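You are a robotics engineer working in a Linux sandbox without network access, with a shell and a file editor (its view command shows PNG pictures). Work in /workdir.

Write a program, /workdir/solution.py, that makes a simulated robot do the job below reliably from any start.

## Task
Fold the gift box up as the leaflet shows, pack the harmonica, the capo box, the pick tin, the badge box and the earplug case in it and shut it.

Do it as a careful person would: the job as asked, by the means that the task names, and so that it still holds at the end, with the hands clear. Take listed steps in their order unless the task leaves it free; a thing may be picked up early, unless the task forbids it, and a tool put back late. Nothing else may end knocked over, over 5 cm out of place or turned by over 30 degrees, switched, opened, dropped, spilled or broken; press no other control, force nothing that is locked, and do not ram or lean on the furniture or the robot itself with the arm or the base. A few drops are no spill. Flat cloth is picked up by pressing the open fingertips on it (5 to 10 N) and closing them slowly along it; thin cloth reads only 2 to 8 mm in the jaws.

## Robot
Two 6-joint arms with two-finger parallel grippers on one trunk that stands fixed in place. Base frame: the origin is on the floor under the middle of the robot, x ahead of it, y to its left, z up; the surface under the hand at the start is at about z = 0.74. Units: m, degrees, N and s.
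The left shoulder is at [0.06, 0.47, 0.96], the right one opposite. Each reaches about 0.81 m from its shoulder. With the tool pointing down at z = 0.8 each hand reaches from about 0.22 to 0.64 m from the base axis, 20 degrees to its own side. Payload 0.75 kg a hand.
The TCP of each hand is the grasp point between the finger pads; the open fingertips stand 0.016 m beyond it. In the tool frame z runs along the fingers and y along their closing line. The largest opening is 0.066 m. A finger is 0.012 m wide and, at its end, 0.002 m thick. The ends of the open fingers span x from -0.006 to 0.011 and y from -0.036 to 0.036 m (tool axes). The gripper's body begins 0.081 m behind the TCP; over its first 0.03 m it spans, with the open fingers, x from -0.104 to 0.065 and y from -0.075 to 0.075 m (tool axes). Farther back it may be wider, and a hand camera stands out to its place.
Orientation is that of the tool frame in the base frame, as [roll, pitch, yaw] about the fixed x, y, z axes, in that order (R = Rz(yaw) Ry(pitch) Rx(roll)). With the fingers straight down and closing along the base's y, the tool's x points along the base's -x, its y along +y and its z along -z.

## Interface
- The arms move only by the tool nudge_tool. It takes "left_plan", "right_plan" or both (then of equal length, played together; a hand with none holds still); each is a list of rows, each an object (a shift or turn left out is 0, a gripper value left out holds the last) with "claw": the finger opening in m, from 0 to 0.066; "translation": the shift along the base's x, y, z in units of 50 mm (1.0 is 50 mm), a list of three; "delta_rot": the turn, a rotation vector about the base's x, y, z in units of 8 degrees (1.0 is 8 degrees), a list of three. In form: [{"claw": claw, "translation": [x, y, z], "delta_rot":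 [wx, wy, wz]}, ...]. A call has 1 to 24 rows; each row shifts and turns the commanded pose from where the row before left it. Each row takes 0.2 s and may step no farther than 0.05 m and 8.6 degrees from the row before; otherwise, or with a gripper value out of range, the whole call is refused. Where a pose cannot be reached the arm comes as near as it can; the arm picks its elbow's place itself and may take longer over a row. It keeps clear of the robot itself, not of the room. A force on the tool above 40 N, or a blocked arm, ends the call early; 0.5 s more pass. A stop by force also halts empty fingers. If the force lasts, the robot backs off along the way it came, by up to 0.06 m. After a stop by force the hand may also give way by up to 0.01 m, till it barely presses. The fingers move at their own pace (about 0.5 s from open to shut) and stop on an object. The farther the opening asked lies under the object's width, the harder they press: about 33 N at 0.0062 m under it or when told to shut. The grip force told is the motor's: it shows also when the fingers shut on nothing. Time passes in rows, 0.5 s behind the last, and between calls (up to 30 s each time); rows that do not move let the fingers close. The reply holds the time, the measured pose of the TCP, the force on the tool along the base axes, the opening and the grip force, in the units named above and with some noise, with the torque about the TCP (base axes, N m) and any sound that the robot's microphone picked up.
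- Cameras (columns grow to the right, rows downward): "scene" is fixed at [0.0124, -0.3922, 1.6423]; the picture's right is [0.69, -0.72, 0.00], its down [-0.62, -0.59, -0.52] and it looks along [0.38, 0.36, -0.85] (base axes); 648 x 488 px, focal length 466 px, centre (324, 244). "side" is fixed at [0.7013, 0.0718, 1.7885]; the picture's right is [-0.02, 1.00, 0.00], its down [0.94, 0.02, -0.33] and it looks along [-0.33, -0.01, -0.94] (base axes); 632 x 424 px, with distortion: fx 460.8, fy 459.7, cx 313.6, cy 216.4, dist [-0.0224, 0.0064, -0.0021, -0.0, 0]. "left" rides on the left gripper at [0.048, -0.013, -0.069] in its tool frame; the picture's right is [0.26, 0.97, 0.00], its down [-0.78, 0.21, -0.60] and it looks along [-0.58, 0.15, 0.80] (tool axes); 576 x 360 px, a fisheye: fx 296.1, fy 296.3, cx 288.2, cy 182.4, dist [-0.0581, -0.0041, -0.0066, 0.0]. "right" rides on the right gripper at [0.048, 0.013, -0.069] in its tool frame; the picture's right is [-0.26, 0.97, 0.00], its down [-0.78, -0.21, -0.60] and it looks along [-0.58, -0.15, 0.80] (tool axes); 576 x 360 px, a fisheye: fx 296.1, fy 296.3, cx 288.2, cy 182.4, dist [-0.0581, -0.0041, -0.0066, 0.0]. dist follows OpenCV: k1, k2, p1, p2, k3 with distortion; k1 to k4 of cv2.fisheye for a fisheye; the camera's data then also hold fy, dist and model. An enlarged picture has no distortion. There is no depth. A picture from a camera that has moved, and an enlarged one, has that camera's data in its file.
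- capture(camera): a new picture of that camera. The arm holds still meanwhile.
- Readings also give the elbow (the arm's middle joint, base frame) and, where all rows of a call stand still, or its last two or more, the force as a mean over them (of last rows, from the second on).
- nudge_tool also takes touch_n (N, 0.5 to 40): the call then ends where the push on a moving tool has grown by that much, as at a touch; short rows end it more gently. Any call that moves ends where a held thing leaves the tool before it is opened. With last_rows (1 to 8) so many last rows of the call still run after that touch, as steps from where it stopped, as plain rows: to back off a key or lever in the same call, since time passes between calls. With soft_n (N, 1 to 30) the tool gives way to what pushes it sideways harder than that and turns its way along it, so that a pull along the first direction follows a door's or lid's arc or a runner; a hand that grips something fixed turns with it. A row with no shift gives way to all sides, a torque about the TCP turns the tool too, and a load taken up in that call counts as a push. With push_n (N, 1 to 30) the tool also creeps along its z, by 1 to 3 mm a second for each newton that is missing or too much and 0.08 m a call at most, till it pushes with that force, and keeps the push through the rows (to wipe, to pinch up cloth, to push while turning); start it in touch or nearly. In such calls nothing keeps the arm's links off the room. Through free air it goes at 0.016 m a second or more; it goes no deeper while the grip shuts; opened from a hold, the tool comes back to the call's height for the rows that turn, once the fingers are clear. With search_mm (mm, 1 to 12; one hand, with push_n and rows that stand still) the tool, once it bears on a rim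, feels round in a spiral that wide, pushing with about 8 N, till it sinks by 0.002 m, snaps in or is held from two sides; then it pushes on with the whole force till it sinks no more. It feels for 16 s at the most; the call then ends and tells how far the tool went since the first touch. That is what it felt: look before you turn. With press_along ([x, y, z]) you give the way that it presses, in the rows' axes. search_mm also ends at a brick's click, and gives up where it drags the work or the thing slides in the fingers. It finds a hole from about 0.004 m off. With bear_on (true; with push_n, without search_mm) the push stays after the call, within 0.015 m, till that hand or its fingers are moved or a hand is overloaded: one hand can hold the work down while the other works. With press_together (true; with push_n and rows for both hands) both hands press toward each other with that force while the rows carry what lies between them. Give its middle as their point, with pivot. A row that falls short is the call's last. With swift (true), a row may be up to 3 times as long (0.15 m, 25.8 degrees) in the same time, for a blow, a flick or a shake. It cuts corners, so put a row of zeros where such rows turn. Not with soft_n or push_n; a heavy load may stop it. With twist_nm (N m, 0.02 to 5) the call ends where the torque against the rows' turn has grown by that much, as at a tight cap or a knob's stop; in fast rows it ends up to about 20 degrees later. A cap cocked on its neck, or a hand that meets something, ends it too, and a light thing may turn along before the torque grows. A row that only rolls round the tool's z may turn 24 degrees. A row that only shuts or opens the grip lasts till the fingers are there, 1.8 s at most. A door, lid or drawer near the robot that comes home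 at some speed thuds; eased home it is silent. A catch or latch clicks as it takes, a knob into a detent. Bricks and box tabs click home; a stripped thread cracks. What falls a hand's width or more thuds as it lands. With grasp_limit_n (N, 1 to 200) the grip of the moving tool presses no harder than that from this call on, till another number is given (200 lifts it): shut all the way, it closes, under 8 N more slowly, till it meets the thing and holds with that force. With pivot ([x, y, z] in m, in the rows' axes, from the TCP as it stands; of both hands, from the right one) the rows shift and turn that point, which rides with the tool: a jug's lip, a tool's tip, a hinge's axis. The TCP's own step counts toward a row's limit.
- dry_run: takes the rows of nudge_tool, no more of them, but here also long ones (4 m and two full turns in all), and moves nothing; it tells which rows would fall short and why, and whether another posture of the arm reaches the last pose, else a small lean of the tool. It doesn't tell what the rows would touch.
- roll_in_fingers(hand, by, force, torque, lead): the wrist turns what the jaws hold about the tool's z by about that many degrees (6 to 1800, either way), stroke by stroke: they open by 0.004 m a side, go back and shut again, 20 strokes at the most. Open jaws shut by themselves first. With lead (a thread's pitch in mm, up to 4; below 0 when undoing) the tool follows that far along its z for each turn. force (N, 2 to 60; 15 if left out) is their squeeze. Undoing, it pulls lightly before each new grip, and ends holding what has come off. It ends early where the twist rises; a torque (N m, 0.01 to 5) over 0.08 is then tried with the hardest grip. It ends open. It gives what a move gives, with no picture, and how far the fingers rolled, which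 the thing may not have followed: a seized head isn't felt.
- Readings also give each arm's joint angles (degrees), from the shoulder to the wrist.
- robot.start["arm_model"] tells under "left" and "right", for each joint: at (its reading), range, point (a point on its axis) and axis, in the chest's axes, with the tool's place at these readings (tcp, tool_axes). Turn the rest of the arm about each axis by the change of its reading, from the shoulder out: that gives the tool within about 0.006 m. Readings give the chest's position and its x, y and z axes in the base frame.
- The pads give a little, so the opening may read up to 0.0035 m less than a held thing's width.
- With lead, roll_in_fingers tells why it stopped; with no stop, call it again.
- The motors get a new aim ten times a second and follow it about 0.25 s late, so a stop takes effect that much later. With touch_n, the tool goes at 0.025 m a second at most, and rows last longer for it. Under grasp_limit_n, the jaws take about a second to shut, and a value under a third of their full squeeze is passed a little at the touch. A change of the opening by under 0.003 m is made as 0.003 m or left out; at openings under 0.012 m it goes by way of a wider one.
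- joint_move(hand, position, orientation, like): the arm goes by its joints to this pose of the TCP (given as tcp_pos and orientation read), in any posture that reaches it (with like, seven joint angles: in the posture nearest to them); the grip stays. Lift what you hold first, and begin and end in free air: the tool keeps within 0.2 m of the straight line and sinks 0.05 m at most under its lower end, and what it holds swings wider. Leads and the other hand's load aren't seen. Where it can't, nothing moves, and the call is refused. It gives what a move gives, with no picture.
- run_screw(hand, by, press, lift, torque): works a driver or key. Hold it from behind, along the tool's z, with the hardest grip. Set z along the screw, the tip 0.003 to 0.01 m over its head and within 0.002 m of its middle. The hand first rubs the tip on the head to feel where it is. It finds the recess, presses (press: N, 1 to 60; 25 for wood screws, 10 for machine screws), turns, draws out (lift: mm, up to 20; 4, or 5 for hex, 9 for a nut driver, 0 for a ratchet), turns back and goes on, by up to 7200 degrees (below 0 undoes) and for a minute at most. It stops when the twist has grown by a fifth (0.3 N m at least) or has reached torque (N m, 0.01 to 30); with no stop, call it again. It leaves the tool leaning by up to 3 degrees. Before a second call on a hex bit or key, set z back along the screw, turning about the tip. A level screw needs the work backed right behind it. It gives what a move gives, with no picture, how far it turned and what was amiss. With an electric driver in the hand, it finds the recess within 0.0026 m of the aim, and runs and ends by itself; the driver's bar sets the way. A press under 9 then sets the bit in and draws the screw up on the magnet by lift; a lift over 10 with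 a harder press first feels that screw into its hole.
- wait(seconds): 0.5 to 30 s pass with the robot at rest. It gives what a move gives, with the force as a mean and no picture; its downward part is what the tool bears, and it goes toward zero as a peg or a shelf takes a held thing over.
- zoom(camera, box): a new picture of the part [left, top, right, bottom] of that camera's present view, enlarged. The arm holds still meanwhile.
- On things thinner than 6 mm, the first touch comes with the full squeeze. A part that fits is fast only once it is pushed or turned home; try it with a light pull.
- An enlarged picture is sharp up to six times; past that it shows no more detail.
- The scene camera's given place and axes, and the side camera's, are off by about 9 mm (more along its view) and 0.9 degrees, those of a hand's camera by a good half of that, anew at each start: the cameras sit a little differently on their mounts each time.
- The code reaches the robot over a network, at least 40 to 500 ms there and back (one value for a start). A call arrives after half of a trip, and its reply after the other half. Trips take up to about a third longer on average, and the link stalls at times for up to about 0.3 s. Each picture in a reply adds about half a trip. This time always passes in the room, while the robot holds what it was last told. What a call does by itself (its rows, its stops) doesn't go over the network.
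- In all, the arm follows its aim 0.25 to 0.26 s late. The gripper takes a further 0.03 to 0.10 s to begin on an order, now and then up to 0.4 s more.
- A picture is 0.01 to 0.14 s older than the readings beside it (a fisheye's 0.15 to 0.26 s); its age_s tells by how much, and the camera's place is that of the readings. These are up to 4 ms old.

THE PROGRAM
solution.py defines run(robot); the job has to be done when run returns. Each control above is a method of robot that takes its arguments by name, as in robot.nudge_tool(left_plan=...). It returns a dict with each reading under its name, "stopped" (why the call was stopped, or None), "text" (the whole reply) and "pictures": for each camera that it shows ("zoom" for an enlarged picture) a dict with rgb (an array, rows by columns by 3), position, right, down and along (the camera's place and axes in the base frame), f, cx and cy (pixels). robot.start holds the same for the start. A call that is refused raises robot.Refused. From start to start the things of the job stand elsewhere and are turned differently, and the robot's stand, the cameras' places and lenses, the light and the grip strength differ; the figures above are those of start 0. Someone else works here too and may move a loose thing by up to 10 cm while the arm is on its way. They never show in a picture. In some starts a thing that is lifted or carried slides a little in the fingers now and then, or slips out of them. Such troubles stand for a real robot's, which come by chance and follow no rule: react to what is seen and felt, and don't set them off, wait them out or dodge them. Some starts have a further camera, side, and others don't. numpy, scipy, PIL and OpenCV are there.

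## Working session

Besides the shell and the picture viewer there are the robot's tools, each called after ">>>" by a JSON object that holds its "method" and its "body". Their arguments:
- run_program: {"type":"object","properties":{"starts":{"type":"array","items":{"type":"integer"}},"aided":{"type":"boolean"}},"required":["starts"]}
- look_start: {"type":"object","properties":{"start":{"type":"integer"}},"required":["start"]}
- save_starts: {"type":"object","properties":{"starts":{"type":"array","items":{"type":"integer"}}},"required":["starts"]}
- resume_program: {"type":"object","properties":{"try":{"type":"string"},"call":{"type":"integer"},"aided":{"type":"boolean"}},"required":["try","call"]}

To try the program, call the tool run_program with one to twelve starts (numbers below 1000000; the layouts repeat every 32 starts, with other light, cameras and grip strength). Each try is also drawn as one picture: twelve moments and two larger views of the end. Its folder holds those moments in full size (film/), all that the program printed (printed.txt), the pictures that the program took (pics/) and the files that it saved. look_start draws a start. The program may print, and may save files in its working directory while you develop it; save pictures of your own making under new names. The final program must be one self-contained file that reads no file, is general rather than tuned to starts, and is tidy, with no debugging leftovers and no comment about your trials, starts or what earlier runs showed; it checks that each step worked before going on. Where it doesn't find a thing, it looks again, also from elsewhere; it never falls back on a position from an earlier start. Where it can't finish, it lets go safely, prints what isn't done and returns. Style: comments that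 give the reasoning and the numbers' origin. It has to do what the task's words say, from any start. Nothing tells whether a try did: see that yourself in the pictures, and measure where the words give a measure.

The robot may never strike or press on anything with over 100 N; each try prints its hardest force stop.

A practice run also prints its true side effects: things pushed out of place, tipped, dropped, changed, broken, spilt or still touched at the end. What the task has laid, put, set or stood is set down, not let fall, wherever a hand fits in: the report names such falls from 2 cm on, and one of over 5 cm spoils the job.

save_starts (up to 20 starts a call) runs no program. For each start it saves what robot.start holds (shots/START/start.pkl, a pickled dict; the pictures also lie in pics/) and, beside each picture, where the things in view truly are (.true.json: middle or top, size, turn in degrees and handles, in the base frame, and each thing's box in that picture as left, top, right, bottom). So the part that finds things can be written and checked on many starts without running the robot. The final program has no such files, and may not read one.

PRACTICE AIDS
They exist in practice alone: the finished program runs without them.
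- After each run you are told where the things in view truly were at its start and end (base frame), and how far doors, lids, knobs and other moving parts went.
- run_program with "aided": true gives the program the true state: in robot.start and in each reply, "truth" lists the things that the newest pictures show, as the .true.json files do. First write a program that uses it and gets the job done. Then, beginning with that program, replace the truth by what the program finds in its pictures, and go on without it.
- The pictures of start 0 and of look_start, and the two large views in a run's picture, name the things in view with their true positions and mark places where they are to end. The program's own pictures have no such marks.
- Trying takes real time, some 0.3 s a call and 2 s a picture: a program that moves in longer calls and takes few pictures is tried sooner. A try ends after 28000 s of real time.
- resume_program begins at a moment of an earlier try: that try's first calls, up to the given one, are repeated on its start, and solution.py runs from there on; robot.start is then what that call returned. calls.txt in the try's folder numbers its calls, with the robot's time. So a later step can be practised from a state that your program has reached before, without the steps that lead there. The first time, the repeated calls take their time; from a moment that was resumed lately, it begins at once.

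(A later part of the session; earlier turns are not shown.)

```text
The box is folded, packed and shut.

start 238: the program ran to its end; ended at 2115 s after 967 calls; force stops 0; side effects: none; picture: runs/090_start238/film.png
truly, at the start (base frame, m): gift box middle [0.45, -0.046, 0.741], turned 0.0 degrees; harmonica middle [0.603, -0.294, 0.75], turned 70.0 degrees; gift box inside top [0.45, -0.044, 0.743], turned 0.0 degrees; capo box middle [0.416, -0.333, 0.75], turned -49.0 degrees; pick tin middle [0.324, -0.424, 0.749], turned -166.0 degrees; badge box middle [0.508, 0.413, 0.749], turned -138.0 degrees; earplug case middle [0.592, 0.328, 0.75], turned -113.0 degrees; gift box inner wall middle [0.451, -0.208, 0.741], turned to -0.0 degrees (shut 90.0, open 0.0); gift box wall top middle [0.451, -0.179, 0.741], turned to -0.0 degrees (shut 90.0, open 0.0); gift box front wall middle [0.451, -0.149, 0.741], turned to -0.0 degrees (shut 90.0, open 0.0); gift box left front ear middle [0.328, -0.149, 0.741], turned to -0.0 degrees (shut 90.0, open 0.0); gift box left back ear middle [0.326, 0.056, 0.741], turned to 0.0 degrees (shut 90.0, open 0.0); gift box right front ear middle [0.574, -0.148, 0.741], turned to -0.0 degrees (shut 90.0, open 0.0); gift box left lid wing middle [0.337, 0.158, 0.741], turned to 0.0 degrees (shut 90.0, open 0.0); gift box left side middle [0.327, -0.047, 0.741], turned to 0.0 degrees (shut 90.0, open 0.0); gift box back wall middle [0.449, 0.057, 0.741], turned to -0.0 degrees (shut 90.0, open 0.0)
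truly, at the end (base frame, m): gift box middle [0.38, -0.009, 0.741], turned 3.0 degrees; harmonica middle [0.351, 0.04, 0.753], turned 2.0 degrees; gift box inside top [0.38, -0.007, 0.743], turned 3.0 degrees; capo box middle [0.345, 0.008, 0.753], turned 1.0 degrees; pick tin middle [0.425, -0.033, 0.752], turned 3.0 degrees; badge box middle [0.343, -0.044, 0.752], turned -178.0 degrees; earplug case middle [0.432, 0.025, 0.753], turned -151.0 degrees; gift box left front ear middle [0.316, -0.086, 0.768], turned to 89.6 degrees (shut 90.0, open 0.0); gift box wall top middle [0.384, -0.082, 0.795], turned to 90.2 degrees (shut 90.0, open 0.0); gift box front wall middle [0.384, -0.086, 0.768], turned to 89.5 degrees (shut 90.0, open 0.0); gift box inner wall middle [0.383, -0.079, 0.768], turned to 89.0 degrees (shut 90.0, open 0.0); gift box lid flap middle [0.383, -0.074, 0.772], turned to 87.3 degrees (shut 90.0, open 0.0); gift box left back ear middle [0.309, 0.061, 0.768], turned to 89.5 degrees (shut 90.0, open 0.0); gift box back wall middle [0.376, 0.069, 0.768], turned to 87.6 degrees (shut 90.0, open 0.0); gift box right front ear middle [0.451, -0.079, 0.768], turned to 89.6 degrees (shut 90.0, open 0.0); gift box left side middle [0.283, -0.014, 0.768], turned to 89.5 degrees (shut 90.0, open 0.0)
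truly, parts that move: gift box inner wall turns from 90 (shut) to 0 (open) degrees: -0 at the start, -0 to 130.3 on the way, 89 at the end; gift box wall top turns from 90 (shut) to 0 (open) degrees: -0 at the start, -2.4 to 93.8 on the way, 90.2 at the end; gift box front wall turns from 90 (shut) to 0 (open) degrees: -0 at the start, -0.1 to 90.5 on the way, 89.5 at the end; gift box left front ear turns from 90 (shut) to 0 (open) degrees: -0 at the start, -67.9 to 144 on the way, 89.6 at the end; gift box left back ear turns from 90 (shut) to 0 (open) degrees: 0 at the start, -68.3 to 141.9 on the way, 89.5 at the end; gift box right front ear turns from 90 (shut) to 0 (open) degrees: -0 at the start, -72.3 to 144.8 on the way, 89.6 at the end; gift box left lid wing turns from 90 (shut) to 0 (open) degrees: 0 at the start, 0 to 158.2 on the way, 89.1 at the end; gift box left side turns from 90 (shut) to 0 (open) degrees: 0 at the start, 0 to 159.2 on the way, 89.5 at the end
raise the near side: not done yet
raise the inner: stopped in row 15 (right hand): the held thing left the tool; the commanded pose is now the measured one
raise the near wing: not done yet
raise the far wing: not done yet
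raise the flap: not done yet
slide the box: not done yet
The box is folded, packed and shut.

start 239: the program ran to its end; ended at 1838 s after 899 calls; force stops 0; side effects: none; picture: runs/090_start239/film.png
truly, at the start (base frame, m): gift box middle [0.375, -0.082, 0.741], turned -28.0 degrees; harmonica middle [0.345, -0.407, 0.75], turned 31.0 degrees; gift box inside top [0.376, -0.081, 0.743], turned -28.0 degrees; capo box middle [0.364, -0.508, 0.75], turned -171.0 degrees; pick tin middle [0.627, -0.275, 0.749], turned -29.0 degrees; badge box middle [0.29, 0.407, 0.749], turned -104.0 degrees; earplug case middle [0.478, 0.298, 0.75], turned -164.0 degrees; gift box right front ear middle [0.435, -0.23, 0.741], turned to -0.0 degrees (shut 90.0, open 0.0); gift box wall top middle [0.312, -0.199, 0.741], turned to -0.0 degrees (shut 90.0, open 0.0); gift box inner wall middle [0.299, -0.225, 0.741], turned to -0.0 degrees (shut 90.0, open 0.0); gift box front wall middle [0.326, -0.173, 0.741], turned to -0.0 degrees (shut 90.0, open 0.0); gift box left back ear middle [0.315, 0.066, 0.741], turned to 0.0 degrees (shut 90.0, open 0.0); gift box right side middle [0.484, -0.14, 0.741], turned to 0.0 degrees (shut 90.0, open 0.0); gift box back wall middle [0.424, 0.009, 0.741], turned to -0.0 degrees (shut 90.0, open 0.0); gift box left side middle [0.267, -0.024, 0.741], turned to 0.0 degrees (shut 90.0, open 0.0); gift box left lid wing middle [0.373, 0.151, 0.741], turned to 0.0 degrees (shut 90.0, open 0.0)
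truly, at the end (base frame, m): gift box middle [0.381, -0.019, 0.741], turned 3.0 degrees; harmonica middle [0.356, 0.03, 0.753], turned -178.0 degrees; gift box inside top [0.381, -0.017, 0.743], turned 3.0 degrees; capo box middle [0.338, -0.002, 0.753], turned 2.0 degrees; pick tin middle [0.434, -0.04, 0.752], turned 3.0 degrees; badge box middle [0.353, -0.052, 0.752], turned -1.0 degrees; earplug case middle [0.436, 0.018, 0.753], turned -172.0 degrees; gift box left front ear middle [0.318, -0.096, 0.768], turned to 89.6 degrees (shut 90.0, open 0.0); gift box wall top middle [0.385, -0.092, 0.795], turned to 87.9 degrees (shut 90.0, open 0.0); gift box front wall middle [0.385, -0.095, 0.768], turned to 89.5 degrees (shut 90.0, open 0.0); gift box inner wall middle [0.385, -0.088, 0.769], turned to 91.3 degrees (shut 90.0, open 0.0); gift box lid flap middle [0.385, -0.084, 0.772], turned to 87.4 degrees (shut 90.0, open 0.0); gift box left back ear middle [0.309, 0.051, 0.768], turned to 89.4 degrees (shut 90.0, open 0.0); gift box back wall middle [0.377, 0.059, 0.768], turned to 87.6 degrees (shut 90.0, open 0.0); gift box right front ear middle [0.452, -0.088, 0.768], turned to 89.6 degrees (shut 90.0, open 0.0); gift box left side middle [0.284, -0.024, 0.768], turned to 89.3 degrees (shut 90.0, open 0.0)
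truly, parts that move: gift box right front ear turns from 90 (shut) to 0 (open) degrees: -0 at the start, -64.6 to 144.6 on the way, 89.6 at the end; gift box wall top turns from 90 (shut) to 0 (open) degrees: -0 at the start, -1.6 to 91.1 on the way, 87.9 at the end; gift box inner wall turns from 90 (shut) to 0 (open) degrees: -0 at the start, -0 to 128.5 on the way, 91.3 at the end; gift box front wall turns from 90 (shut) to 0 (open) degrees: -0 at the start, -0.1 to 90.5 on the way, 89.5 at the end; gift box left back ear turns from 90 (shut) to 0 (open) degrees: 0 at the start, -62 to 137.8 on the way, 89.4 at the end; gift box right side turns from 90 (shut) to 0 (open) degrees: 0 at the start, 0 to 158.2 on the way, 89.3 at the end; gift box back wall turns from 90 (shut) to 0 (open) degrees: -0 at the start, -1.7 to 90.6 on the way, 87.6 at the end; gift box left side turns from 90 (shut) to 0 (open) degrees: 0 at the start, 0 to 157.2 on the way, 89.3 at the end
raise the near wing: not done yet
raise the flap: not done yet
move the capo box: the capo box is not between the fingers
The box is folded, packed and shut.

start 240: the program ran to its end; ended at 2067 s after 901 calls; force stops 0; side effects: none; picture: runs/090_start240/film.png
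truly, at the start (base frame, m): gift box middle [0.462, -0.078, 0.741], turned 25.0 degrees; harmonica middle [0.668, -0.356, 0.75], turned 85.0 degrees; gift box inside top [0.462, -0.077, 0.743], turned 25.0 degrees; capo box middle [0.523, -0.395, 0.75], turned -106.0 degrees; pick tin middle [0.383, -0.327, 0.749], turned -124.0 degrees; badge box middle [0.368, 0.433, 0.749], turned 126.0 degrees; earplug case middle [0.353, 0.301, 0.75], turned -6.0 degrees; gift box lid middle [0.378, 0.104, 0.741], turned to 0.0 degrees (shut 90.0, open 0.0); gift box left lid wing middle [0.275, 0.06, 0.741], turned to 0.0 degrees (shut 90.0, open 0.0); gift box back wall middle [0.419, 0.015, 0.741], turned to -0.0 degrees (shut 90.0, open 0.0); gift box left back ear middle [0.308, -0.037, 0.741], turned to 0.0 degrees (shut 90.0, open 0.0); gift box lid flap middle [0.339, 0.189, 0.741], turned to 0.0 degrees (shut 90.0, open 0.0); gift box left front ear middle [0.394, -0.223, 0.741], turned to -0.0 degrees (shut 90.0, open 0.0); gift box inner wall middle [0.531, -0.226, 0.741], turned to -0.0 degrees (shut 90.0, open 0.0); gift box wall top middle [0.518, -0.199, 0.741], turned to -0.0 degrees (shut 90.0, open 0.0); gift box right lid wing middle [0.478, 0.154, 0.741], turned to 0.0 degrees (shut 90.0, open 0.0)
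truly, at the end (base frame, m): gift box middle [0.373, -0.004, 0.741], turned 2.0 degrees; harmonica middle [0.343, 0.041, 0.753], turned 2.0 degrees; gift box inside top [0.373, -0.003, 0.743], turned 2.0 degrees; capo box middle [0.34, 0.003, 0.753], turned -179.0 degrees; pick tin middle [0.421, -0.03, 0.752], turned 0.0 degrees; badge box middle [0.348, -0.05, 0.752], turned 4.0 degrees; earplug case middle [0.425, 0.024, 0.753], turned -165.0 degrees; gift box wall top middle [0.376, -0.078, 0.795], turned to 90.4 degrees (shut 90.0, open 0.0); gift box left front ear middle [0.308, -0.08, 0.768], turned to 89.6 degrees (shut 90.0, open 0.0); gift box front wall middle [0.376, -0.081, 0.768], turned to 89.5 degrees (shut 90.0, open 0.0); gift box left back ear middle [0.303, 0.067, 0.768], turned to 89.5 degrees (shut 90.0, open 0.0); gift box inner wall middle [0.375, -0.074, 0.768], turned to 88.8 degrees (shut 90.0, open 0.0); gift box lid flap middle [0.375, -0.07, 0.772], turned to 87.3 degrees (shut 90.0, open 0.0); gift box back wall middle [0.37, 0.073, 0.768], turned to 87.6 degrees (shut 90.0, open 0.0); gift box right front ear middle [0.443, -0.076, 0.768], turned to 89.6 degrees (shut 90.0, open 0.0); gift box right back ear middle [0.438, 0.071, 0.768], turned to 89.5 degrees (shut 90.0, open 0.0)
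truly, parts that move: gift box lid turns from 90 (shut) to 0 (open) degrees: 0 at the start, -1.2 to 92.4 on the way, 92.4 at the end; gift box left lid wing turns from 90 (shut) to 0 (open) degrees: 0 at the start, 0 to 156.3 on the way, 89.5 at the end; gift box back wall turns from 90 (shut) to 0 (open) degrees: -0 at the start, -2.2 to 90.5 on the way, 87.6 at the end; gift box left back ear turns from 90 (shut) to 0 (open) degrees: 0 at the start, -64.2 to 141.7 on the way, 89.5 at the end; gift box lid flap turns from 90 (shut) to 0 (open) degrees: 0 at the start, 0 to 127.1 on the way, 87.3 at the end; gift box left front ear turns from 90 (shut) to 0 (open) degrees: -0 at the start, -63.9 to 142.6 on the way, 89.6 at the end; gift box inner wall turns from 90 (shut) to 0 (open) degrees: -0 at the start, -0 to 127.1 on the way, 88.8 at the end; gift box wall top turns from 90 (shut) to 0 (open) degrees: -0 at the start, -1 to 93.8 on the way, 90.4 at the end
raise the far side: not done yet
raise the flap: not done yet
slide the box: not done yet
The box is folded, packed and shut.

start 241: the program ran to its end; ended at 1982 s after 867 calls; force stops 0; side effects: none; picture: runs/090_start241/film.png
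truly, at the start (base frame, m): gift box middle [0.504, -0.024, 0.741], turned 10.0 degrees; harmonica middle [0.528, -0.445, 0.75], turned -8.0 degrees; gift box inside top [0.504, -0.023, 0.743], turned 10.0 degrees; capo box middle [0.563, -0.323, 0.75], turned 151.0 degrees; pick tin middle [0.418, -0.343, 0.749], turned -118.0 degrees; badge box middle [0.429, 0.353, 0.749], turned 91.0 degrees; earplug case middle [0.529, 0.364, 0.75], turned -85.0 degrees; gift box left lid wing middle [0.357, 0.157, 0.741], turned to 0.0 degrees (shut 90.0, open 0.0); gift box lid middle [0.468, 0.174, 0.741], turned to 0.0 degrees (shut 90.0, open 0.0); gift box left back ear middle [0.365, 0.055, 0.741], turned to 0.0 degrees (shut 90.0, open 0.0); gift box back wall middle [0.486, 0.077, 0.741], turned to -0.0 degrees (shut 90.0, open 0.0); gift box lid flap middle [0.452, 0.266, 0.741], turned to 0.0 degrees (shut 90.0, open 0.0); gift box right lid wing middle [0.578, 0.197, 0.741], turned to 0.0 degrees (shut 90.0, open 0.0); gift box left side middle [0.383, -0.046, 0.741], turned to 0.0 degrees (shut 90.0, open 0.0); gift box right back ear middle [0.607, 0.099, 0.741], turned to 0.0 degrees (shut 90.0, open 0.0); gift box left front ear middle [0.402, -0.147, 0.741], turned to -0.0 degrees (shut 90.0, open 0.0)
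truly, at the end (base frame, m): gift box middle [0.381, -0.008, 0.741], turned 4.0 degrees; harmonica middle [0.348, 0.035, 0.753], turned 4.0 degrees; gift box inside top [0.381, -0.007, 0.743], turned 4.0 degrees; capo box middle [0.345, 0.003, 0.753], turned -176.0 degrees; pick tin middle [0.425, -0.032, 0.752], turned 3.0 degrees; badge box middle [0.357, -0.048, 0.752], turned -177.0 degrees; earplug case middle [0.431, 0.019, 0.753], turned -44.0 degrees; gift box left front ear middle [0.319, -0.086, 0.768], turned to 89.6 degrees (shut 90.0, open 0.0); gift box wall top middle [0.387, -0.082, 0.794], turned to 90.6 degrees (shut 90.0, open 0.0); gift box front wall middle [0.387, -0.085, 0.768], turned to 89.5 degrees (shut 90.0, open 0.0); gift box left back ear middle [0.309, 0.06, 0.768], turned to 89.5 degrees (shut 90.0, open 0.0); gift box inner wall middle [0.386, -0.078, 0.768], turned to 88.7 degrees (shut 90.0, open 0.0); gift box lid flap middle [0.386, -0.073, 0.772], turned to 87.2 degrees (shut 90.0, open 0.0); gift box back wall middle [0.375, 0.069, 0.768], turned to 87.7 degrees (shut 90.0, open 0.0); gift box right back ear middle [0.443, 0.07, 0.768], turned to 89.5 degrees (shut 90.0, open 0.0); gift box right front ear middle [0.454, -0.076, 0.768], turned to 89.6 degrees (shut 90.0, open 0.0)
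truly, parts that move: gift box left lid wing turns from 90 (shut) to 0 (open) degrees: 0 at the start, 0 to 158.5 on the way, 89 at the end; gift box lid turns from 90 (shut) to 0 (open) degrees: 0 at the start, -0.7 to 92.5 on the way, 92.5 at the end; gift box left back ear turns from 90 (shut) to 0 (open) degrees: 0 at the start, -61.6 to 139.6 on the way, 89.5 at the end; gift box back wall turns from 90 (shut) to 0 (open) degrees: -0 at the start, -1.5 to 90.6 on the way, 87.7 at the end; gift box lid flap turns from 90 (shut) to 0 (open) degrees: 0 at the start, 0 to 127.9 on the way, 87.2 at the end; gift box right lid wing turns from 90 (shut) to 0 (open) degrees: 0 at the start, 0 to 165.1 on the way, 98.4 at the end; gift box left side turns from 90 (shut) to 0 (open) degrees: 0 at the start, 0 to 157.1 on the way, 89.3 at the end; gift box right back ear turns from 90 (shut) to 0 (open) degrees: 0 at the start, -67.4 to 156.9 on the way, 89.5 at the end
move the pick tin: the pick tin is not between the fingers
The box is folded, packed and shut.

start 242: the program ran to its end; ended at 1862 s after 907 calls; force stops 0; side effects: none; picture: runs/090_start242/film.png
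truly, at the start (base frame, m): gift box middle [0.376, -0.088, 0.741], turned 19.0 degrees; harmonica middle [0.59, -0.317, 0.75], turned -15.0 degrees; gift box inside top [0.375, -0.086, 0.743], turned 19.0 degrees; capo box middle [0.485, -0.391, 0.75], turned -85.0 degrees; pick tin middle [0.363, -0.396, 0.749], turned 58.0 degrees; badge box middle [0.323, 0.286, 0.749], turned 31.0 degrees; earplug case middle [0.518, 0.291, 0.75], turned -108.0 degrees; gift box lid middle [0.31, 0.102, 0.741], turned to -0.0 degrees (shut 90.0, open 0.0); gift box back wall middle [0.342, 0.01, 0.741], turned to -0.0 degrees (shut 90.0, open 0.0); gift box right lid wing middle [0.415, 0.142, 0.741], turned to 0.0 degrees (shut 90.0, open 0.0); gift box lid flap middle [0.28, 0.19, 0.741], turned to 0.0 degrees (shut 90.0, open 0.0); gift box left front ear middle [0.293, -0.225, 0.741], turned to -0.0 degrees (shut 90.0, open 0.0); gift box wall top middle [0.42, -0.214, 0.741], turned to -0.0 degrees (shut 90.0, open 0.0); gift box front wall middle [0.41, -0.186, 0.741], turned to -0.0 degrees (shut 90.0, open 0.0); gift box right back ear middle [0.459, 0.049, 0.741], turned to 0.0 degrees (shut 90.0, open 0.0); gift box inner wall middle [0.429, -0.242, 0.741], turned to -0.0 degrees (shut 90.0, open 0.0)
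truly, at the end (base frame, m): gift box middle [0.379, -0.016, 0.741], turned -1.0 degrees; harmonica middle [0.347, 0.03, 0.753], turned 0.0 degrees; gift box inside top [0.379, -0.014, 0.743], turned -1.0 degrees; capo box middle [0.343, -0.002, 0.753], turned 0.0 degrees; pick tin middle [0.426, -0.042, 0.752], turned 178.0 degrees; badge box middle [0.347, -0.054, 0.752], turned 179.0 degrees; earplug case middle [0.431, 0.016, 0.753], turned -170.0 degrees; gift box wall top middle [0.378, -0.089, 0.795], turned to 87.9 degrees (shut 90.0, open 0.0); gift box left front ear middle [0.31, -0.088, 0.768], turned to 89.6 degrees (shut 90.0, open 0.0); gift box front wall middle [0.378, -0.093, 0.768], turned to 89.5 degrees (shut 90.0, open 0.0); gift box inner wall middle [0.378, -0.086, 0.769], turned to 91.3 degrees (shut 90.0, open 0.0); gift box lid flap middle [0.378, -0.081, 0.772], turned to 87.3 degrees (shut 90.0, open 0.0); gift box left back ear middle [0.313, 0.059, 0.768], turned to 89.4 degrees (shut 90.0, open 0.0); gift box right front ear middle [0.445, -0.09, 0.768], turned to 89.6 degrees (shut 90.0, open 0.0); gift box back wall middle [0.38, 0.062, 0.768], turned to 87.6 degrees (shut 90.0, open 0.0); gift box left side middle [0.282, -0.014, 0.768], turned to 89.3 degrees (shut 90.0, open 0.0)
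truly, parts that move: gift box lid turns from 90 (shut) to 0 (open) degrees: -0 at the start, -0.7 to 92.4 on the way, 92.4 at the end; gift box back wall turns from 90 (shut) to 0 (open) degrees: -0 at the start, -2 to 90.6 on the way, 87.6 at the end; gift box right lid wing turns from 90 (shut) to 0 (open) degrees: 0 at the start, 0 to 158.5 on the way, 94.1 at the end; gift box lid flap turns from 90 (shut) to 0 (open) degrees: 0 at the start, 0 to 128.4 on the way, 87.3 at the end; gift box left front ear turns from 90 (shut) to 0 (open) degrees: -0 at the start, -58.1 to 143.9 on the way, 89.6 at the end; gift box wall top turns from 90 (shut) to 0 (open) degrees: -0 at the start, -0.6 to 93.8 on the way, 87.9 at the end; gift box front wall turns from 90 (shut) to 0 (open) degrees: -0 at the start, -0.1 to 90.6 on the way, 89.5 at the end; gift box right back ear turns from 90 (shut) to 0 (open) degrees: 0 at the start, -58.5 to 156.5 on the way, 93.2 at the end
raise the near side: not done yet
The box is folded, packed and shut.

start 243: the program ran to its end; ended at 2117 s after 963 calls; force stops 0; side effects: none; picture: runs/090_start243/film.png
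truly, at the start (base frame, m): gift box middle [0.413, -0.071, 0.741], turned 22.0 degrees; harmonica middle [0.429, -0.414, 0.75], turned 101.0 degrees; gift box inside top [0.413, -0.069, 0.743], turned 22.0 degrees; capo box middle [0.536, -0.385, 0.75], turned 11.0 degrees; pick tin middle [0.275, -0.324, 0.749], turned -169.0 degrees; badge box middle [0.445, 0.287, 0.749], turned 43.0 degrees; earplug case middle [0.554, 0.402, 0.75], turned -29.0 degrees; gift box back wall middle [0.375, 0.025, 0.741], turned to -0.0 degrees (shut 90.0, open 0.0); gift box lid middle [0.338, 0.116, 0.741], turned to 0.0 degrees (shut 90.0, open 0.0); gift box left back ear middle [0.261, -0.022, 0.741], turned to 0.0 degrees (shut 90.0, open 0.0); gift box left lid wing middle [0.233, 0.077, 0.741], turned to 0.0 degrees (shut 90.0, open 0.0); gift box right lid wing middle [0.441, 0.161, 0.741], turned to 0.0 degrees (shut 90.0, open 0.0); gift box right back ear middle [0.489, 0.071, 0.741], turned to 0.0 degrees (shut 90.0, open 0.0); gift box inner wall middle [0.474, -0.221, 0.741], turned to -0.0 degrees (shut 90.0, open 0.0); gift box lid flap middle [0.303, 0.203, 0.741], turned to 0.0 degrees (shut 90.0, open 0.0); gift box left front ear middle [0.338, -0.212, 0.741], turned to -0.0 degrees (shut 90.0, open 0.0)
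truly, at the end (base frame, m): gift box middle [0.396, -0.002, 0.741], turned 5.0 degrees; harmonica middle [0.365, 0.039, 0.756], turned -176.0 degrees; gift box inside top [0.396, -0.001, 0.743], turned 5.0 degrees; capo box middle [0.358, 0.01, 0.753], turned 4.0 degrees; pick tin middle [0.443, -0.023, 0.752], turned 4.0 degrees; badge box middle [0.369, -0.04, 0.752], turned -176.0 degrees; earplug case middle [0.45, 0.023, 0.753], turned -95.0 degrees; gift box left front ear middle [0.335, -0.082, 0.768], turned to 89.6 degrees (shut 90.0, open 0.0); gift box wall top middle [0.403, -0.076, 0.795], turned to 88.5 degrees (shut 90.0, open 0.0); gift box left back ear middle [0.322, 0.065, 0.768], turned to 89.5 degrees (shut 90.0, open 0.0); gift box front wall middle [0.403, -0.079, 0.768], turned to 89.5 degrees (shut 90.0, open 0.0); gift box back wall middle [0.389, 0.075, 0.768], turned to 87.6 degrees (shut 90.0, open 0.0); gift box inner wall middle [0.402, -0.072, 0.769], turned to 90.7 degrees (shut 90.0, open 0.0); gift box lid flap middle [0.402, -0.067, 0.772], turned to 87.4 degrees (shut 90.0, open 0.0); gift box right back ear middle [0.457, 0.077, 0.768], turned to 89.5 degrees (shut 90.0, open 0.0); gift box right front ear middle [0.47, -0.07, 0.768], turned to 89.6 degrees (shut 90.0, open 0.0)
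truly, parts that move: gift box back wall turns from 90 (shut) to 0 (open) degrees: -0 at the start, -2 to 90.6 on the way, 87.6 at the end; gift box lid turns from 90 (shut) to 0 (open) degrees: 0 at the start, -0.8 to 92.6 on the way, 92.4 at the end; gift box left back ear turns from 90 (shut) to 0 (open) degrees: 0 at the start, -63.4 to 138.6 on the way, 89.5 at the end; gift box left lid wing turns from 90 (shut) to 0 (open) degrees: 0 at the start, 0 to 159.3 on the way, 89.7 at the end; gift box right lid wing turns from 90 (shut) to 0 (open) degrees: 0 at the start, 0 to 163.3 on the way, 97.4 at the end; gift box right back ear turns from 90 (shut) to 0 (open) degrees: 0 at the start, -49.7 to 155.6 on the way, 89.5 at the end; gift box inner wall turns from 90 (shut) to 0 (open) degrees: -0 at the start, -0 to 126.6 on the way, 90.7 at the end; gift box lid flap turns from 90 (shut) to 0 (open) degrees: 0 at the start, 0 to 127 on the way, 87.4 at the end
move the badge box: the badge box is not between the fingers
raise the flap: not done yet
raise the flap: not done yet
move the harmonica: stopped in row 6 (right hand): the held thing left the tool; the commanded pose is now the measured one
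The box is folded, packed and shut.

start 244: the program ran to its end; ended at 2211 s after 966 calls; force stops 1, the hardest at 40 N; side effects: none; picture: runs/090_start244/film.png
truly, at the start (base frame, m): gift box middle [0.398, -0.081, 0.741], turned 169.0 degrees; harmonica middle [0.535, -0.384, 0.75], turned -123.0 degrees; gift box inside top [0.397, -0.083, 0.743], turned 169.0 degrees; capo box middle [0.502, -0.543, 0.75], turned -59.0 degrees; pick tin middle [0.335, -0.491, 0.749], turned 43.0 degrees; badge box middle [0.404, 0.256, 0.749], turned -165.0 degrees; earplug case middle [0.442, 0.389, 0.75], turned -57.0 degrees; gift box right front ear middle [0.297, 0.044, 0.741], turned to -0.0 degrees (shut 90.0, open 0.0); gift box front wall middle [0.418, 0.02, 0.741], turned to -0.0 degrees (shut 90.0, open 0.0); gift box wall top middle [0.424, 0.049, 0.741], turned to -0.0 degrees (shut 90.0, open 0.0); gift box inner wall middle [0.43, 0.078, 0.741], turned to -0.0 degrees (shut 90.0, open 0.0); gift box right side middle [0.277, -0.057, 0.741], turned to 0.0 degrees (shut 90.0, open 0.0); gift box lid middle [0.358, -0.278, 0.741], turned to 0.0 degrees (shut 90.0, open 0.0); gift box lid flap middle [0.339, -0.37, 0.741], turned to 0.0 degrees (shut 90.0, open 0.0); gift box right lid wing middle [0.247, -0.259, 0.741], turned to 0.0 degrees (shut 90.0, open 0.0); gift box left front ear middle [0.539, -0.005, 0.741], turned to -0.0 degrees (shut 90.0, open 0.0)
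truly, at the end (base frame, m): gift box middle [0.382, 0.013, 0.741], turned 180.0 degrees; harmonica middle [0.353, -0.036, 0.753], turned 180.0 degrees; gift box inside top [0.382, 0.011, 0.743], turned 180.0 degrees; capo box middle [0.348, -0.003, 0.753], turned 0.0 degrees; pick tin middle [0.432, 0.039, 0.752], turned 0.0 degrees; badge box middle [0.351, 0.051, 0.752], turned -2.0 degrees; earplug case middle [0.442, -0.018, 0.753], turned -32.0 degrees; gift box right front ear middle [0.315, 0.086, 0.768], turned to 89.6 degrees (shut 90.0, open 0.0); gift box wall top middle [0.382, 0.086, 0.795], turned to 87.0 degrees (shut 90.0, open 0.0); gift box front wall middle [0.382, 0.089, 0.768], turned to 89.5 degrees (shut 90.0, open 0.0); gift box inner wall middle [0.382, 0.082, 0.769], turned to 92.3 degrees (shut 90.0, open 0.0); gift box lid flap middle [0.382, 0.078, 0.773], turned to 87.6 degrees (shut 90.0, open 0.0); gift box right back ear middle [0.314, -0.061, 0.768], turned to 89.4 degrees (shut 90.0, open 0.0); gift box back wall middle [0.382, -0.065, 0.768], turned to 87.6 degrees (shut 90.0, open 0.0); gift box left front ear middle [0.45, 0.086, 0.768], turned to 89.6 degrees (shut 90.0, open 0.0); gift box left back ear middle [0.449, -0.061, 0.768], turned to 89.4 degrees (shut 90.0, open 0.0)
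truly, parts that move: gift box right front ear turns from 90 (shut) to 0 (open) degrees: -0 at the start, -58.6 to 143.7 on the way, 89.6 at the end; gift box front wall turns from 90 (shut) to 0 (open) degrees: -0 at the start, -0.1 to 90.6 on the way, 89.5 at the end; gift box wall top turns from 90 (shut) to 0 (open) degrees: -0 at the start, -2.4 to 89.6 on the way, 87 at the end; gift box inner wall turns from 90 (shut) to 0 (open) degrees: -0 at the start, -0 to 125.4 on the way, 92.3 at the end; gift box right side turns from 90 (shut) to 0 (open) degrees: 0 at the start, 0 to 156.3 on the way, 89.3 at the end; gift box lid turns from 90 (shut) to 0 (open) degrees: 0 at the start, -0.4 to 92.1 on the way, 92.1 at the end; gift box lid flap turns from 90 (shut) to 0 (open) degrees: 0 at the start, 0 to 127.7 on the way, 87.6 at the end; gift box right lid wing turns from 90 (shut) to 0 (open) degrees: 0 at the start, 0 to 158.5 on the way, 90.1 at the end
slide the box: not done yet
lock the front wall: stopped in row 5 (right hand): the force on the tool passed its limit at 40 N (the readings are from after the stop); the commanded pose is now the measured one
slide the box: not done yet
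move the capo box: stopped in row 6 (right hand): the held thing left the tool; the commanded pose is now the measured one
move the capo box: the capo box is not between the fingers
The box is folded, packed and shut.

start 245: the program ran to its end; ended at 1944 s after 886 calls; force stops 0; side effects: none; picture: runs/090_start245/film.png
truly, at the start (base frame, m): gift box middle [0.465, -0.058, 0.741], turned 7.0 degrees; harmonica middle [0.619, -0.331, 0.75], turned 37.0 degrees; gift box inside top [0.465, -0.057, 0.743], turned 7.0 degrees; capo box middle [0.359, -0.414, 0.75], turned 85.0 degrees; pick tin middle [0.452, -0.371, 0.749], turned 171.0 degrees; badge box middle [0.494, 0.349, 0.749], turned -172.0 degrees; earplug case middle [0.333, 0.372, 0.75], turned -48.0 degrees; gift box left front ear middle [0.356, -0.175, 0.741], turned to -0.0 degrees (shut 90.0, open 0.0); gift box inner wall middle [0.485, -0.22, 0.741], turned to -0.0 degrees (shut 90.0, open 0.0); gift box wall top middle [0.482, -0.19, 0.741], turned to -0.0 degrees (shut 90.0, open 0.0); gift box front wall middle [0.478, -0.161, 0.741], turned to -0.0 degrees (shut 90.0, open 0.0); gift box left side middle [0.343, -0.074, 0.741], turned to 0.0 degrees (shut 90.0, open 0.0); gift box left back ear middle [0.331, 0.028, 0.741], turned to 0.0 degrees (shut 90.0, open 0.0); gift box left lid wing middle [0.329, 0.131, 0.741], turned to 0.0 degrees (shut 90.0, open 0.0); gift box right front ear middle [0.6, -0.145, 0.741], turned to -0.0 degrees (shut 90.0, open 0.0); gift box back wall middle [0.453, 0.044, 0.741], turned to -0.0 degrees (shut 90.0, open 0.0)
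truly, at the end (base frame, m): gift box middle [0.377, -0.009, 0.741], turned 2.0 degrees; harmonica middle [0.347, 0.04, 0.753], turned -6.0 degrees; gift box inside top [0.377, -0.007, 0.743], turned 2.0 degrees; capo box middle [0.341, 0.006, 0.753], turned -1.0 degrees; pick tin middle [0.423, -0.034, 0.752], turned -177.0 degrees; badge box middle [0.355, -0.045, 0.752], turned -179.0 degrees; earplug case middle [0.43, 0.028, 0.753], turned 24.0 degrees; gift box left front ear middle [0.313, -0.085, 0.768], turned to 89.6 degrees (shut 90.0, open 0.0); gift box wall top middle [0.38, -0.082, 0.795], turned to 90.3 degrees (shut 90.0, open 0.0); gift box front wall middle [0.38, -0.086, 0.768], turned to 89.5 degrees (shut 90.0, open 0.0); gift box left back ear middle [0.306, 0.062, 0.768], turned to 89.5 degrees (shut 90.0, open 0.0); gift box inner wall middle [0.38, -0.079, 0.768], turned to 89.0 degrees (shut 90.0, open 0.0); gift box lid flap middle [0.38, -0.074, 0.772], turned to 87.3 degrees (shut 90.0, open 0.0); gift box back wall middle [0.374, 0.069, 0.768], turned to 87.6 degrees (shut 90.0, open 0.0); gift box right front ear middle [0.447, -0.08, 0.768], turned to 89.6 degrees (shut 90.0, open 0.0); gift box right back ear middle [0.441, 0.067, 0.768], turned to 89.5 degrees (shut 90.0, open 0.0)
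truly, parts that move: gift box left front ear turns from 90 (shut) to 0 (open) degrees: -0 at the start, -65.4 to 144.2 on the way, 89.6 at the end; gift box inner wall turns from 90 (shut) to 0 (open) degrees: -0 at the start, -0 to 127.4 on the way, 89 at the end; gift box wall top turns from 90 (shut) to 0 (open) degrees: -0 at the start, -0.1 to 93.8 on the way, 90.3 at the end; gift box front wall turns from 90 (shut) to 0 (open) degrees: -0 at the start, -0.1 to 90.6 on the way, 89.5 at the end; gift box left side turns from 90 (shut) to 0 (open) degrees: 0 at the start, 0 to 158.4 on the way, 89.7 at the end; gift box left back ear turns from 90 (shut) to 0 (open) degrees: 0 at the start, -65.7 to 144.6 on the way, 89.5 at the end; gift box left lid wing turns from 90 (shut) to 0 (open) degrees: 0 at the start, 0 to 159.1 on the way, 89.7 at the end; gift box right front ear turns from 90 (shut) to 0 (open) degrees: -0 at the start, -73.8 to 144.1 on the way, 89.6 at the end
move the pick tin: the pick tin is not between the fingers
The box is folded, packed and shut.

start 246: the program ran to its end; ended at 2013 s after 896 calls; force stops 1, the hardest at 40 N; side effects: none; picture: runs/090_start246/film.png
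truly, at the start (base frame, m): gift box middle [0.416, -0.112, 0.741], turned 22.0 degrees; harmonica middle [0.612, -0.356, 0.75], turned -111.0 degrees; gift box inside top [0.415, -0.11, 0.743], turned 22.0 degrees; capo box middle [0.471, -0.401, 0.75], turned 64.0 degrees; pick tin middle [0.376, -0.442, 0.749], turned 51.0 degrees; badge box middle [0.342, 0.383, 0.749], turned 129.0 degrees; earplug case middle [0.573, 0.208, 0.75], turned -147.0 degrees; gift box lid middle [0.34, 0.074, 0.741], turned to 0.0 degrees (shut 90.0, open 0.0); gift box back wall middle [0.377, -0.016, 0.741], turned to -0.0 degrees (shut 90.0, open 0.0); gift box lid flap middle [0.305, 0.161, 0.741], turned to 0.0 degrees (shut 90.0, open 0.0); gift box right lid wing middle [0.443, 0.12, 0.741], turned to 0.0 degrees (shut 90.0, open 0.0); gift box left lid wing middle [0.235, 0.035, 0.741], turned to 0.0 degrees (shut 90.0, open 0.0); gift box right back ear middle [0.491, 0.03, 0.741], turned to 0.0 degrees (shut 90.0, open 0.0); gift box left back ear middle [0.263, -0.064, 0.741], turned to 0.0 degrees (shut 90.0, open 0.0); gift box right side middle [0.53, -0.065, 0.741], turned to 0.0 degrees (shut 90.0, open 0.0); gift box left side middle [0.302, -0.159, 0.741], turned to 0.0 degrees (shut 90.0, open 0.0)
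truly, at the end (base frame, m): gift box middle [0.383, -0.072, 0.741], turned -2.0 degrees; harmonica middle [0.362, -0.022, 0.753], turned 180.0 degrees; gift box inside top [0.384, -0.07, 0.743], turned -2.0 degrees; capo box middle [0.35, -0.059, 0.753], turned -1.0 degrees; pick tin middle [0.435, -0.098, 0.752], turned -3.0 degrees; badge box middle [0.348, -0.11, 0.752], turned -1.0 degrees; earplug case middle [0.442, -0.041, 0.753], turned -166.0 degrees; gift box wall top middle [0.381, -0.145, 0.795], turned to 90.5 degrees (shut 90.0, open 0.0); gift box left front ear middle [0.313, -0.143, 0.768], turned to 89.6 degrees (shut 90.0, open 0.0); gift box front wall middle [0.381, -0.149, 0.768], turned to 89.5 degrees (shut 90.0, open 0.0); gift box inner wall middle [0.381, -0.142, 0.768], turned to 88.8 degrees (shut 90.0, open 0.0); gift box right front ear middle [0.448, -0.148, 0.768], turned to 89.6 degrees (shut 90.0, open 0.0); gift box left side middle [0.287, -0.068, 0.768], turned to 89.4 degrees (shut 90.0, open 0.0); gift box lid flap middle [0.386, -0.009, 0.918], turned to 88.0 degrees (shut 90.0, open 0.0); gift box left lid wing middle [0.294, 0.009, 0.851], turned to 88.9 degrees (shut 90.0, open 0.0); gift box lid middle [0.387, 0.026, 0.852], turned to 52.2 degrees (shut 90.0, open 0.0)
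truly, parts that move: gift box lid turns from 90 (shut) to 0 (open) degrees: 0 at the start, -0.6 to 89 on the way, 52.2 at the end; gift box back wall turns from 90 (shut) to 0 (open) degrees: -0 at the start, -2 to 90.8 on the way, 44.2 at the end; gift box lid flap turns from 90 (shut) to 0 (open) degrees: 0 at the start, 0 to 150.5 on the way, 88 at the end; gift box right lid wing turns from 90 (shut) to 0 (open) degrees: 0 at the start, 0 to 159.1 on the way, 94.8 at the end; gift box left lid wing turns from 90 (shut) to 0 (open) degrees: 0 at the start, 0 to 159.1 on the way, 88.9 at the end; gift box right back ear turns from 90 (shut) to 0 (open) degrees: 0 at the start, -61.9 to 156.7 on the way, 88.8 at the end; gift box left back ear turns from 90 (shut) to 0 (open) degrees: 0 at the start, -67.1 to 140.2 on the way, 86.6 at the end; gift box right side turns from 90 (shut) to 0 (open) degrees: 0 at the start, 0 to 157.2 on the way, 89.6 at the end
move the capo box: the capo box is not between the fingers
shut the lid: stopped in row 1 (left hand): the force on the tool passed its limit at 40 N (the readings are from after the stop); the commanded pose is now the measured one
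shut the lid: not done yet
The box is folded, packed and shut.
```

View /workdir/runs/090_start246/film.png

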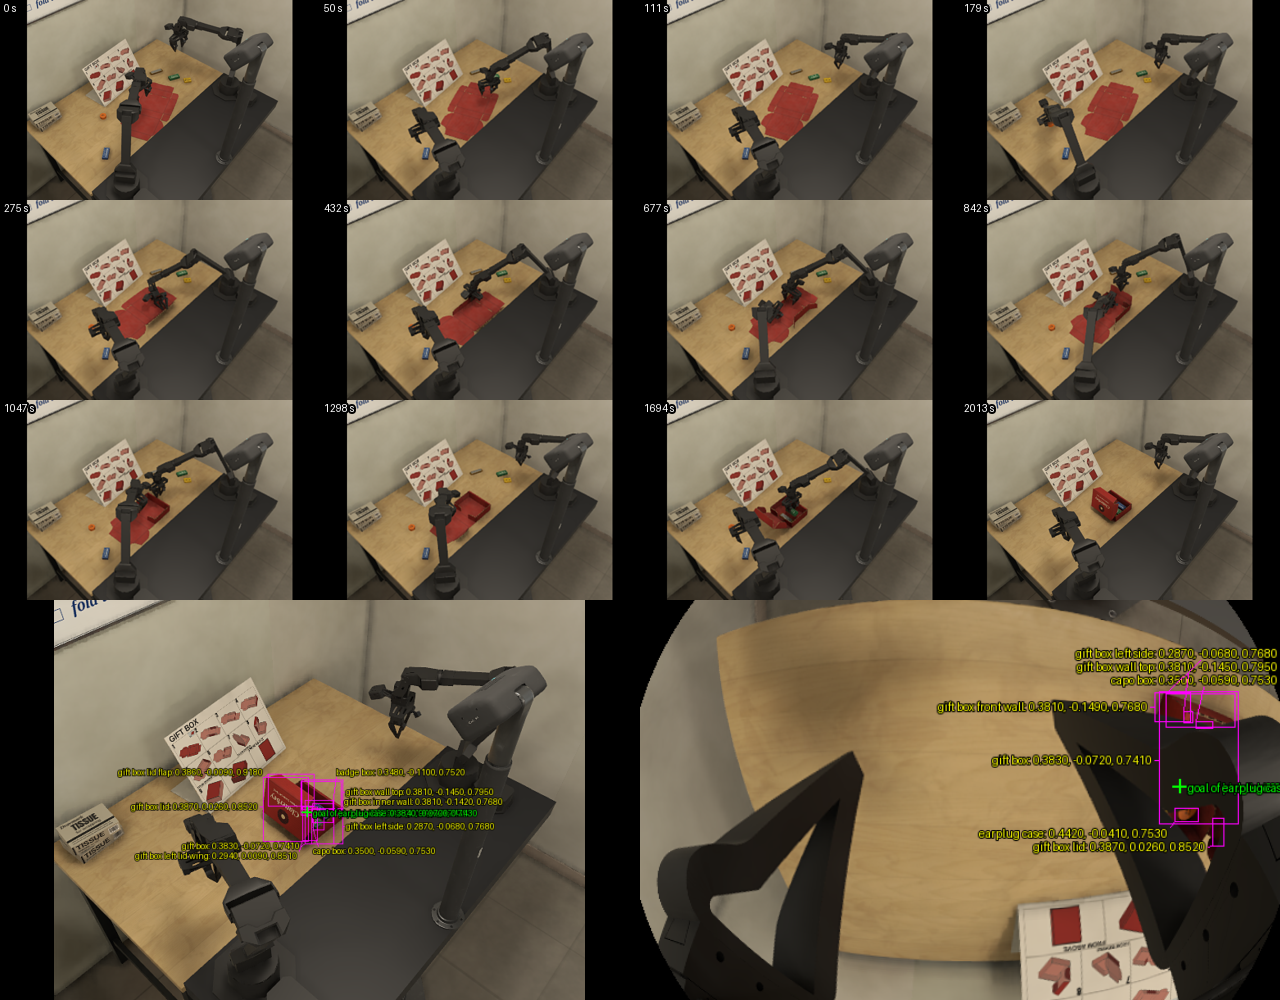

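```bash
cd /workdir && p=runs/090_start246/pics; f=$(ls $p | grep png | sort -n | tail -9 | sed "s#^#$p/#"); echo $f; python3 mont.py tmp/a.png 3 1.0 $f; tail -5 runs/090_start246/calls.txt; sed -n '/def look_at_lid/,$p' src/f_folds.py
```

```text
runs/090_start246/pics/842_left.png runs/090_start246/pics/856_right.png runs/090_start246/pics/861_left.png runs/090_start246/pics/870_left.png runs/090_start246/pics/880_left.png runs/090_start246/pics/884_right.png runs/090_start246/pics/921_right.png runs/090_start246/pics/954_right.png runs/090_start246/pics/965_right.png
892 2005.2 s nudge_tool
893 2007.3 s nudge_tool
894 2008.5 s wait
895 2008.7 s capture
896 2012.9 s nudge_tool
    def look_at_lid(self):
        self.park(self.rear)
        self.look(self.front, -100, 'back', 'lid')

    def get_behind_lid(self):
        first = self.on_lid(self.box.angle['back'], self.box.angle['lid'], 125, 28)
        self.go(self.rear, pose(self.vector((0, 0.05, 0))) @ first, 0, height=0.2)
        self.line(self.rear, first, step=0.02, free=True)

    def raise_back(self):
        """Stands the back wall up. The fingers slide down the lid meanwhile, so that its own crease stays open."""
        self.get_behind_lid()
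        for stage in ((38, 5, 125, 10), (50, 10, 105), (65, 8, 65), (80, 5, 30), (90, 5, 12, -3)):
            if stage[0] > self.box.angle['back']:
                self.line(self.rear, self.on_lid(*stage), step=0.015)
        self.wait(10)
        self.line(self.rear, *(self.on_lid(*stage) for stage in ((80, 5, 30), (65, 5, 55), (50, 5, 80, 5),
                                                                 (45, 5, 80, 25), (45, 5, 125, 40))), step=0.02)
        self.line(self.rear, pose(self.vector((0, 0.05, 0))) @ self.rear.goal())
        self.box.angle['back'] = 50

    def close_lid(self):
        """The rear hand swings the lid over. The flap would land on the front wall, so the front hand's fingers stand
        there as a shoehorn. From then on the rear hand goes only straight down, since it would drag the light box."""
        front, rear, bias = self.front, self.rear, 0

        def horn(y, z):
            c, s = cos_sin(25)
            return self.tips((0, y - 2, z), (0, s, -c), AWAY)

        def lower(angle):
            nonlocal bias  # the lid's push and the joints' friction keep the hand a few millimetres high
            (c, s), (run, rise) = cos_sin(50), cos_sin(angle)
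            goal = self.tips((0, -32, 57.6 + (108.5 * run + 1.5) / rise), (0, -s, -c), (0, -c, s))
            for _ in range(2):
                self.line(rear, pose(UP * bias) @ goal, step=0.006)
                high = rear.now()[2, 3] - goal[2, 3]
                if high < 0.002 or bias - high < -0.015:
                    break
                bias -= high

        self.hold(front, *ON_ROLL)
        self.get_behind_lid()
        back, lid = self.box.angle['back'] - 5, self.box.angle['lid'] + 5
        self.box.angle.update(back=85, lid=55)  # about where the lid comes to rest if it is let go early
        self.line(rear, *(self.on_lid(angle, lid, 85) for angle in np.r_[back:90:8, 90]))
        self.line(rear, *(self.on_lid(90, angle, 85) for angle in np.r_[min(lid + 5, 50):53:6, 57]))
        self.line(rear, self.on_lid(90, 55, 128), step=0.01)
        lower(58)
        self.rise(front, 0.002)
        self.line(front, self.tips((0, -120, 70), (0, 1, -1), AWAY))
        lower(66)
        self.move(front, front.swing(horn(-115, 82)), free=True)
        for y, z in ((-85, 72), (-70, 63), (-61, 61)):
            self.line(front, horn(y, z), step=0.005)
        for angle, y in ((71, -62), (76, -64), (79, -66)):
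            lower(angle)
            self.line(front, horn(y, 61))
        self.line(front, horn(-130, 85), step=0.012)
        lower(85)
        self.wait(10)
        self.box.angle.update(back=87, lid=88, flap=90)
        self.rise(rear, 0.06)
        self.park(rear)

    def press_seam(self, newtons):
        """One fingertip on the lid and one on the front wall press the lid flush and no farther."""
        arm = self.front
        self.go(arm, self.tips((0, -61, 72), DOWN, AWAY), 24)
        self.line(arm, self.tips((0, -61, 56), DOWN, AWAY), step=0.003)
        arm.contact = np.zeros(3)
        self.push(arm, newtons)
        self.wait(25)
        self.rise(arm)
```

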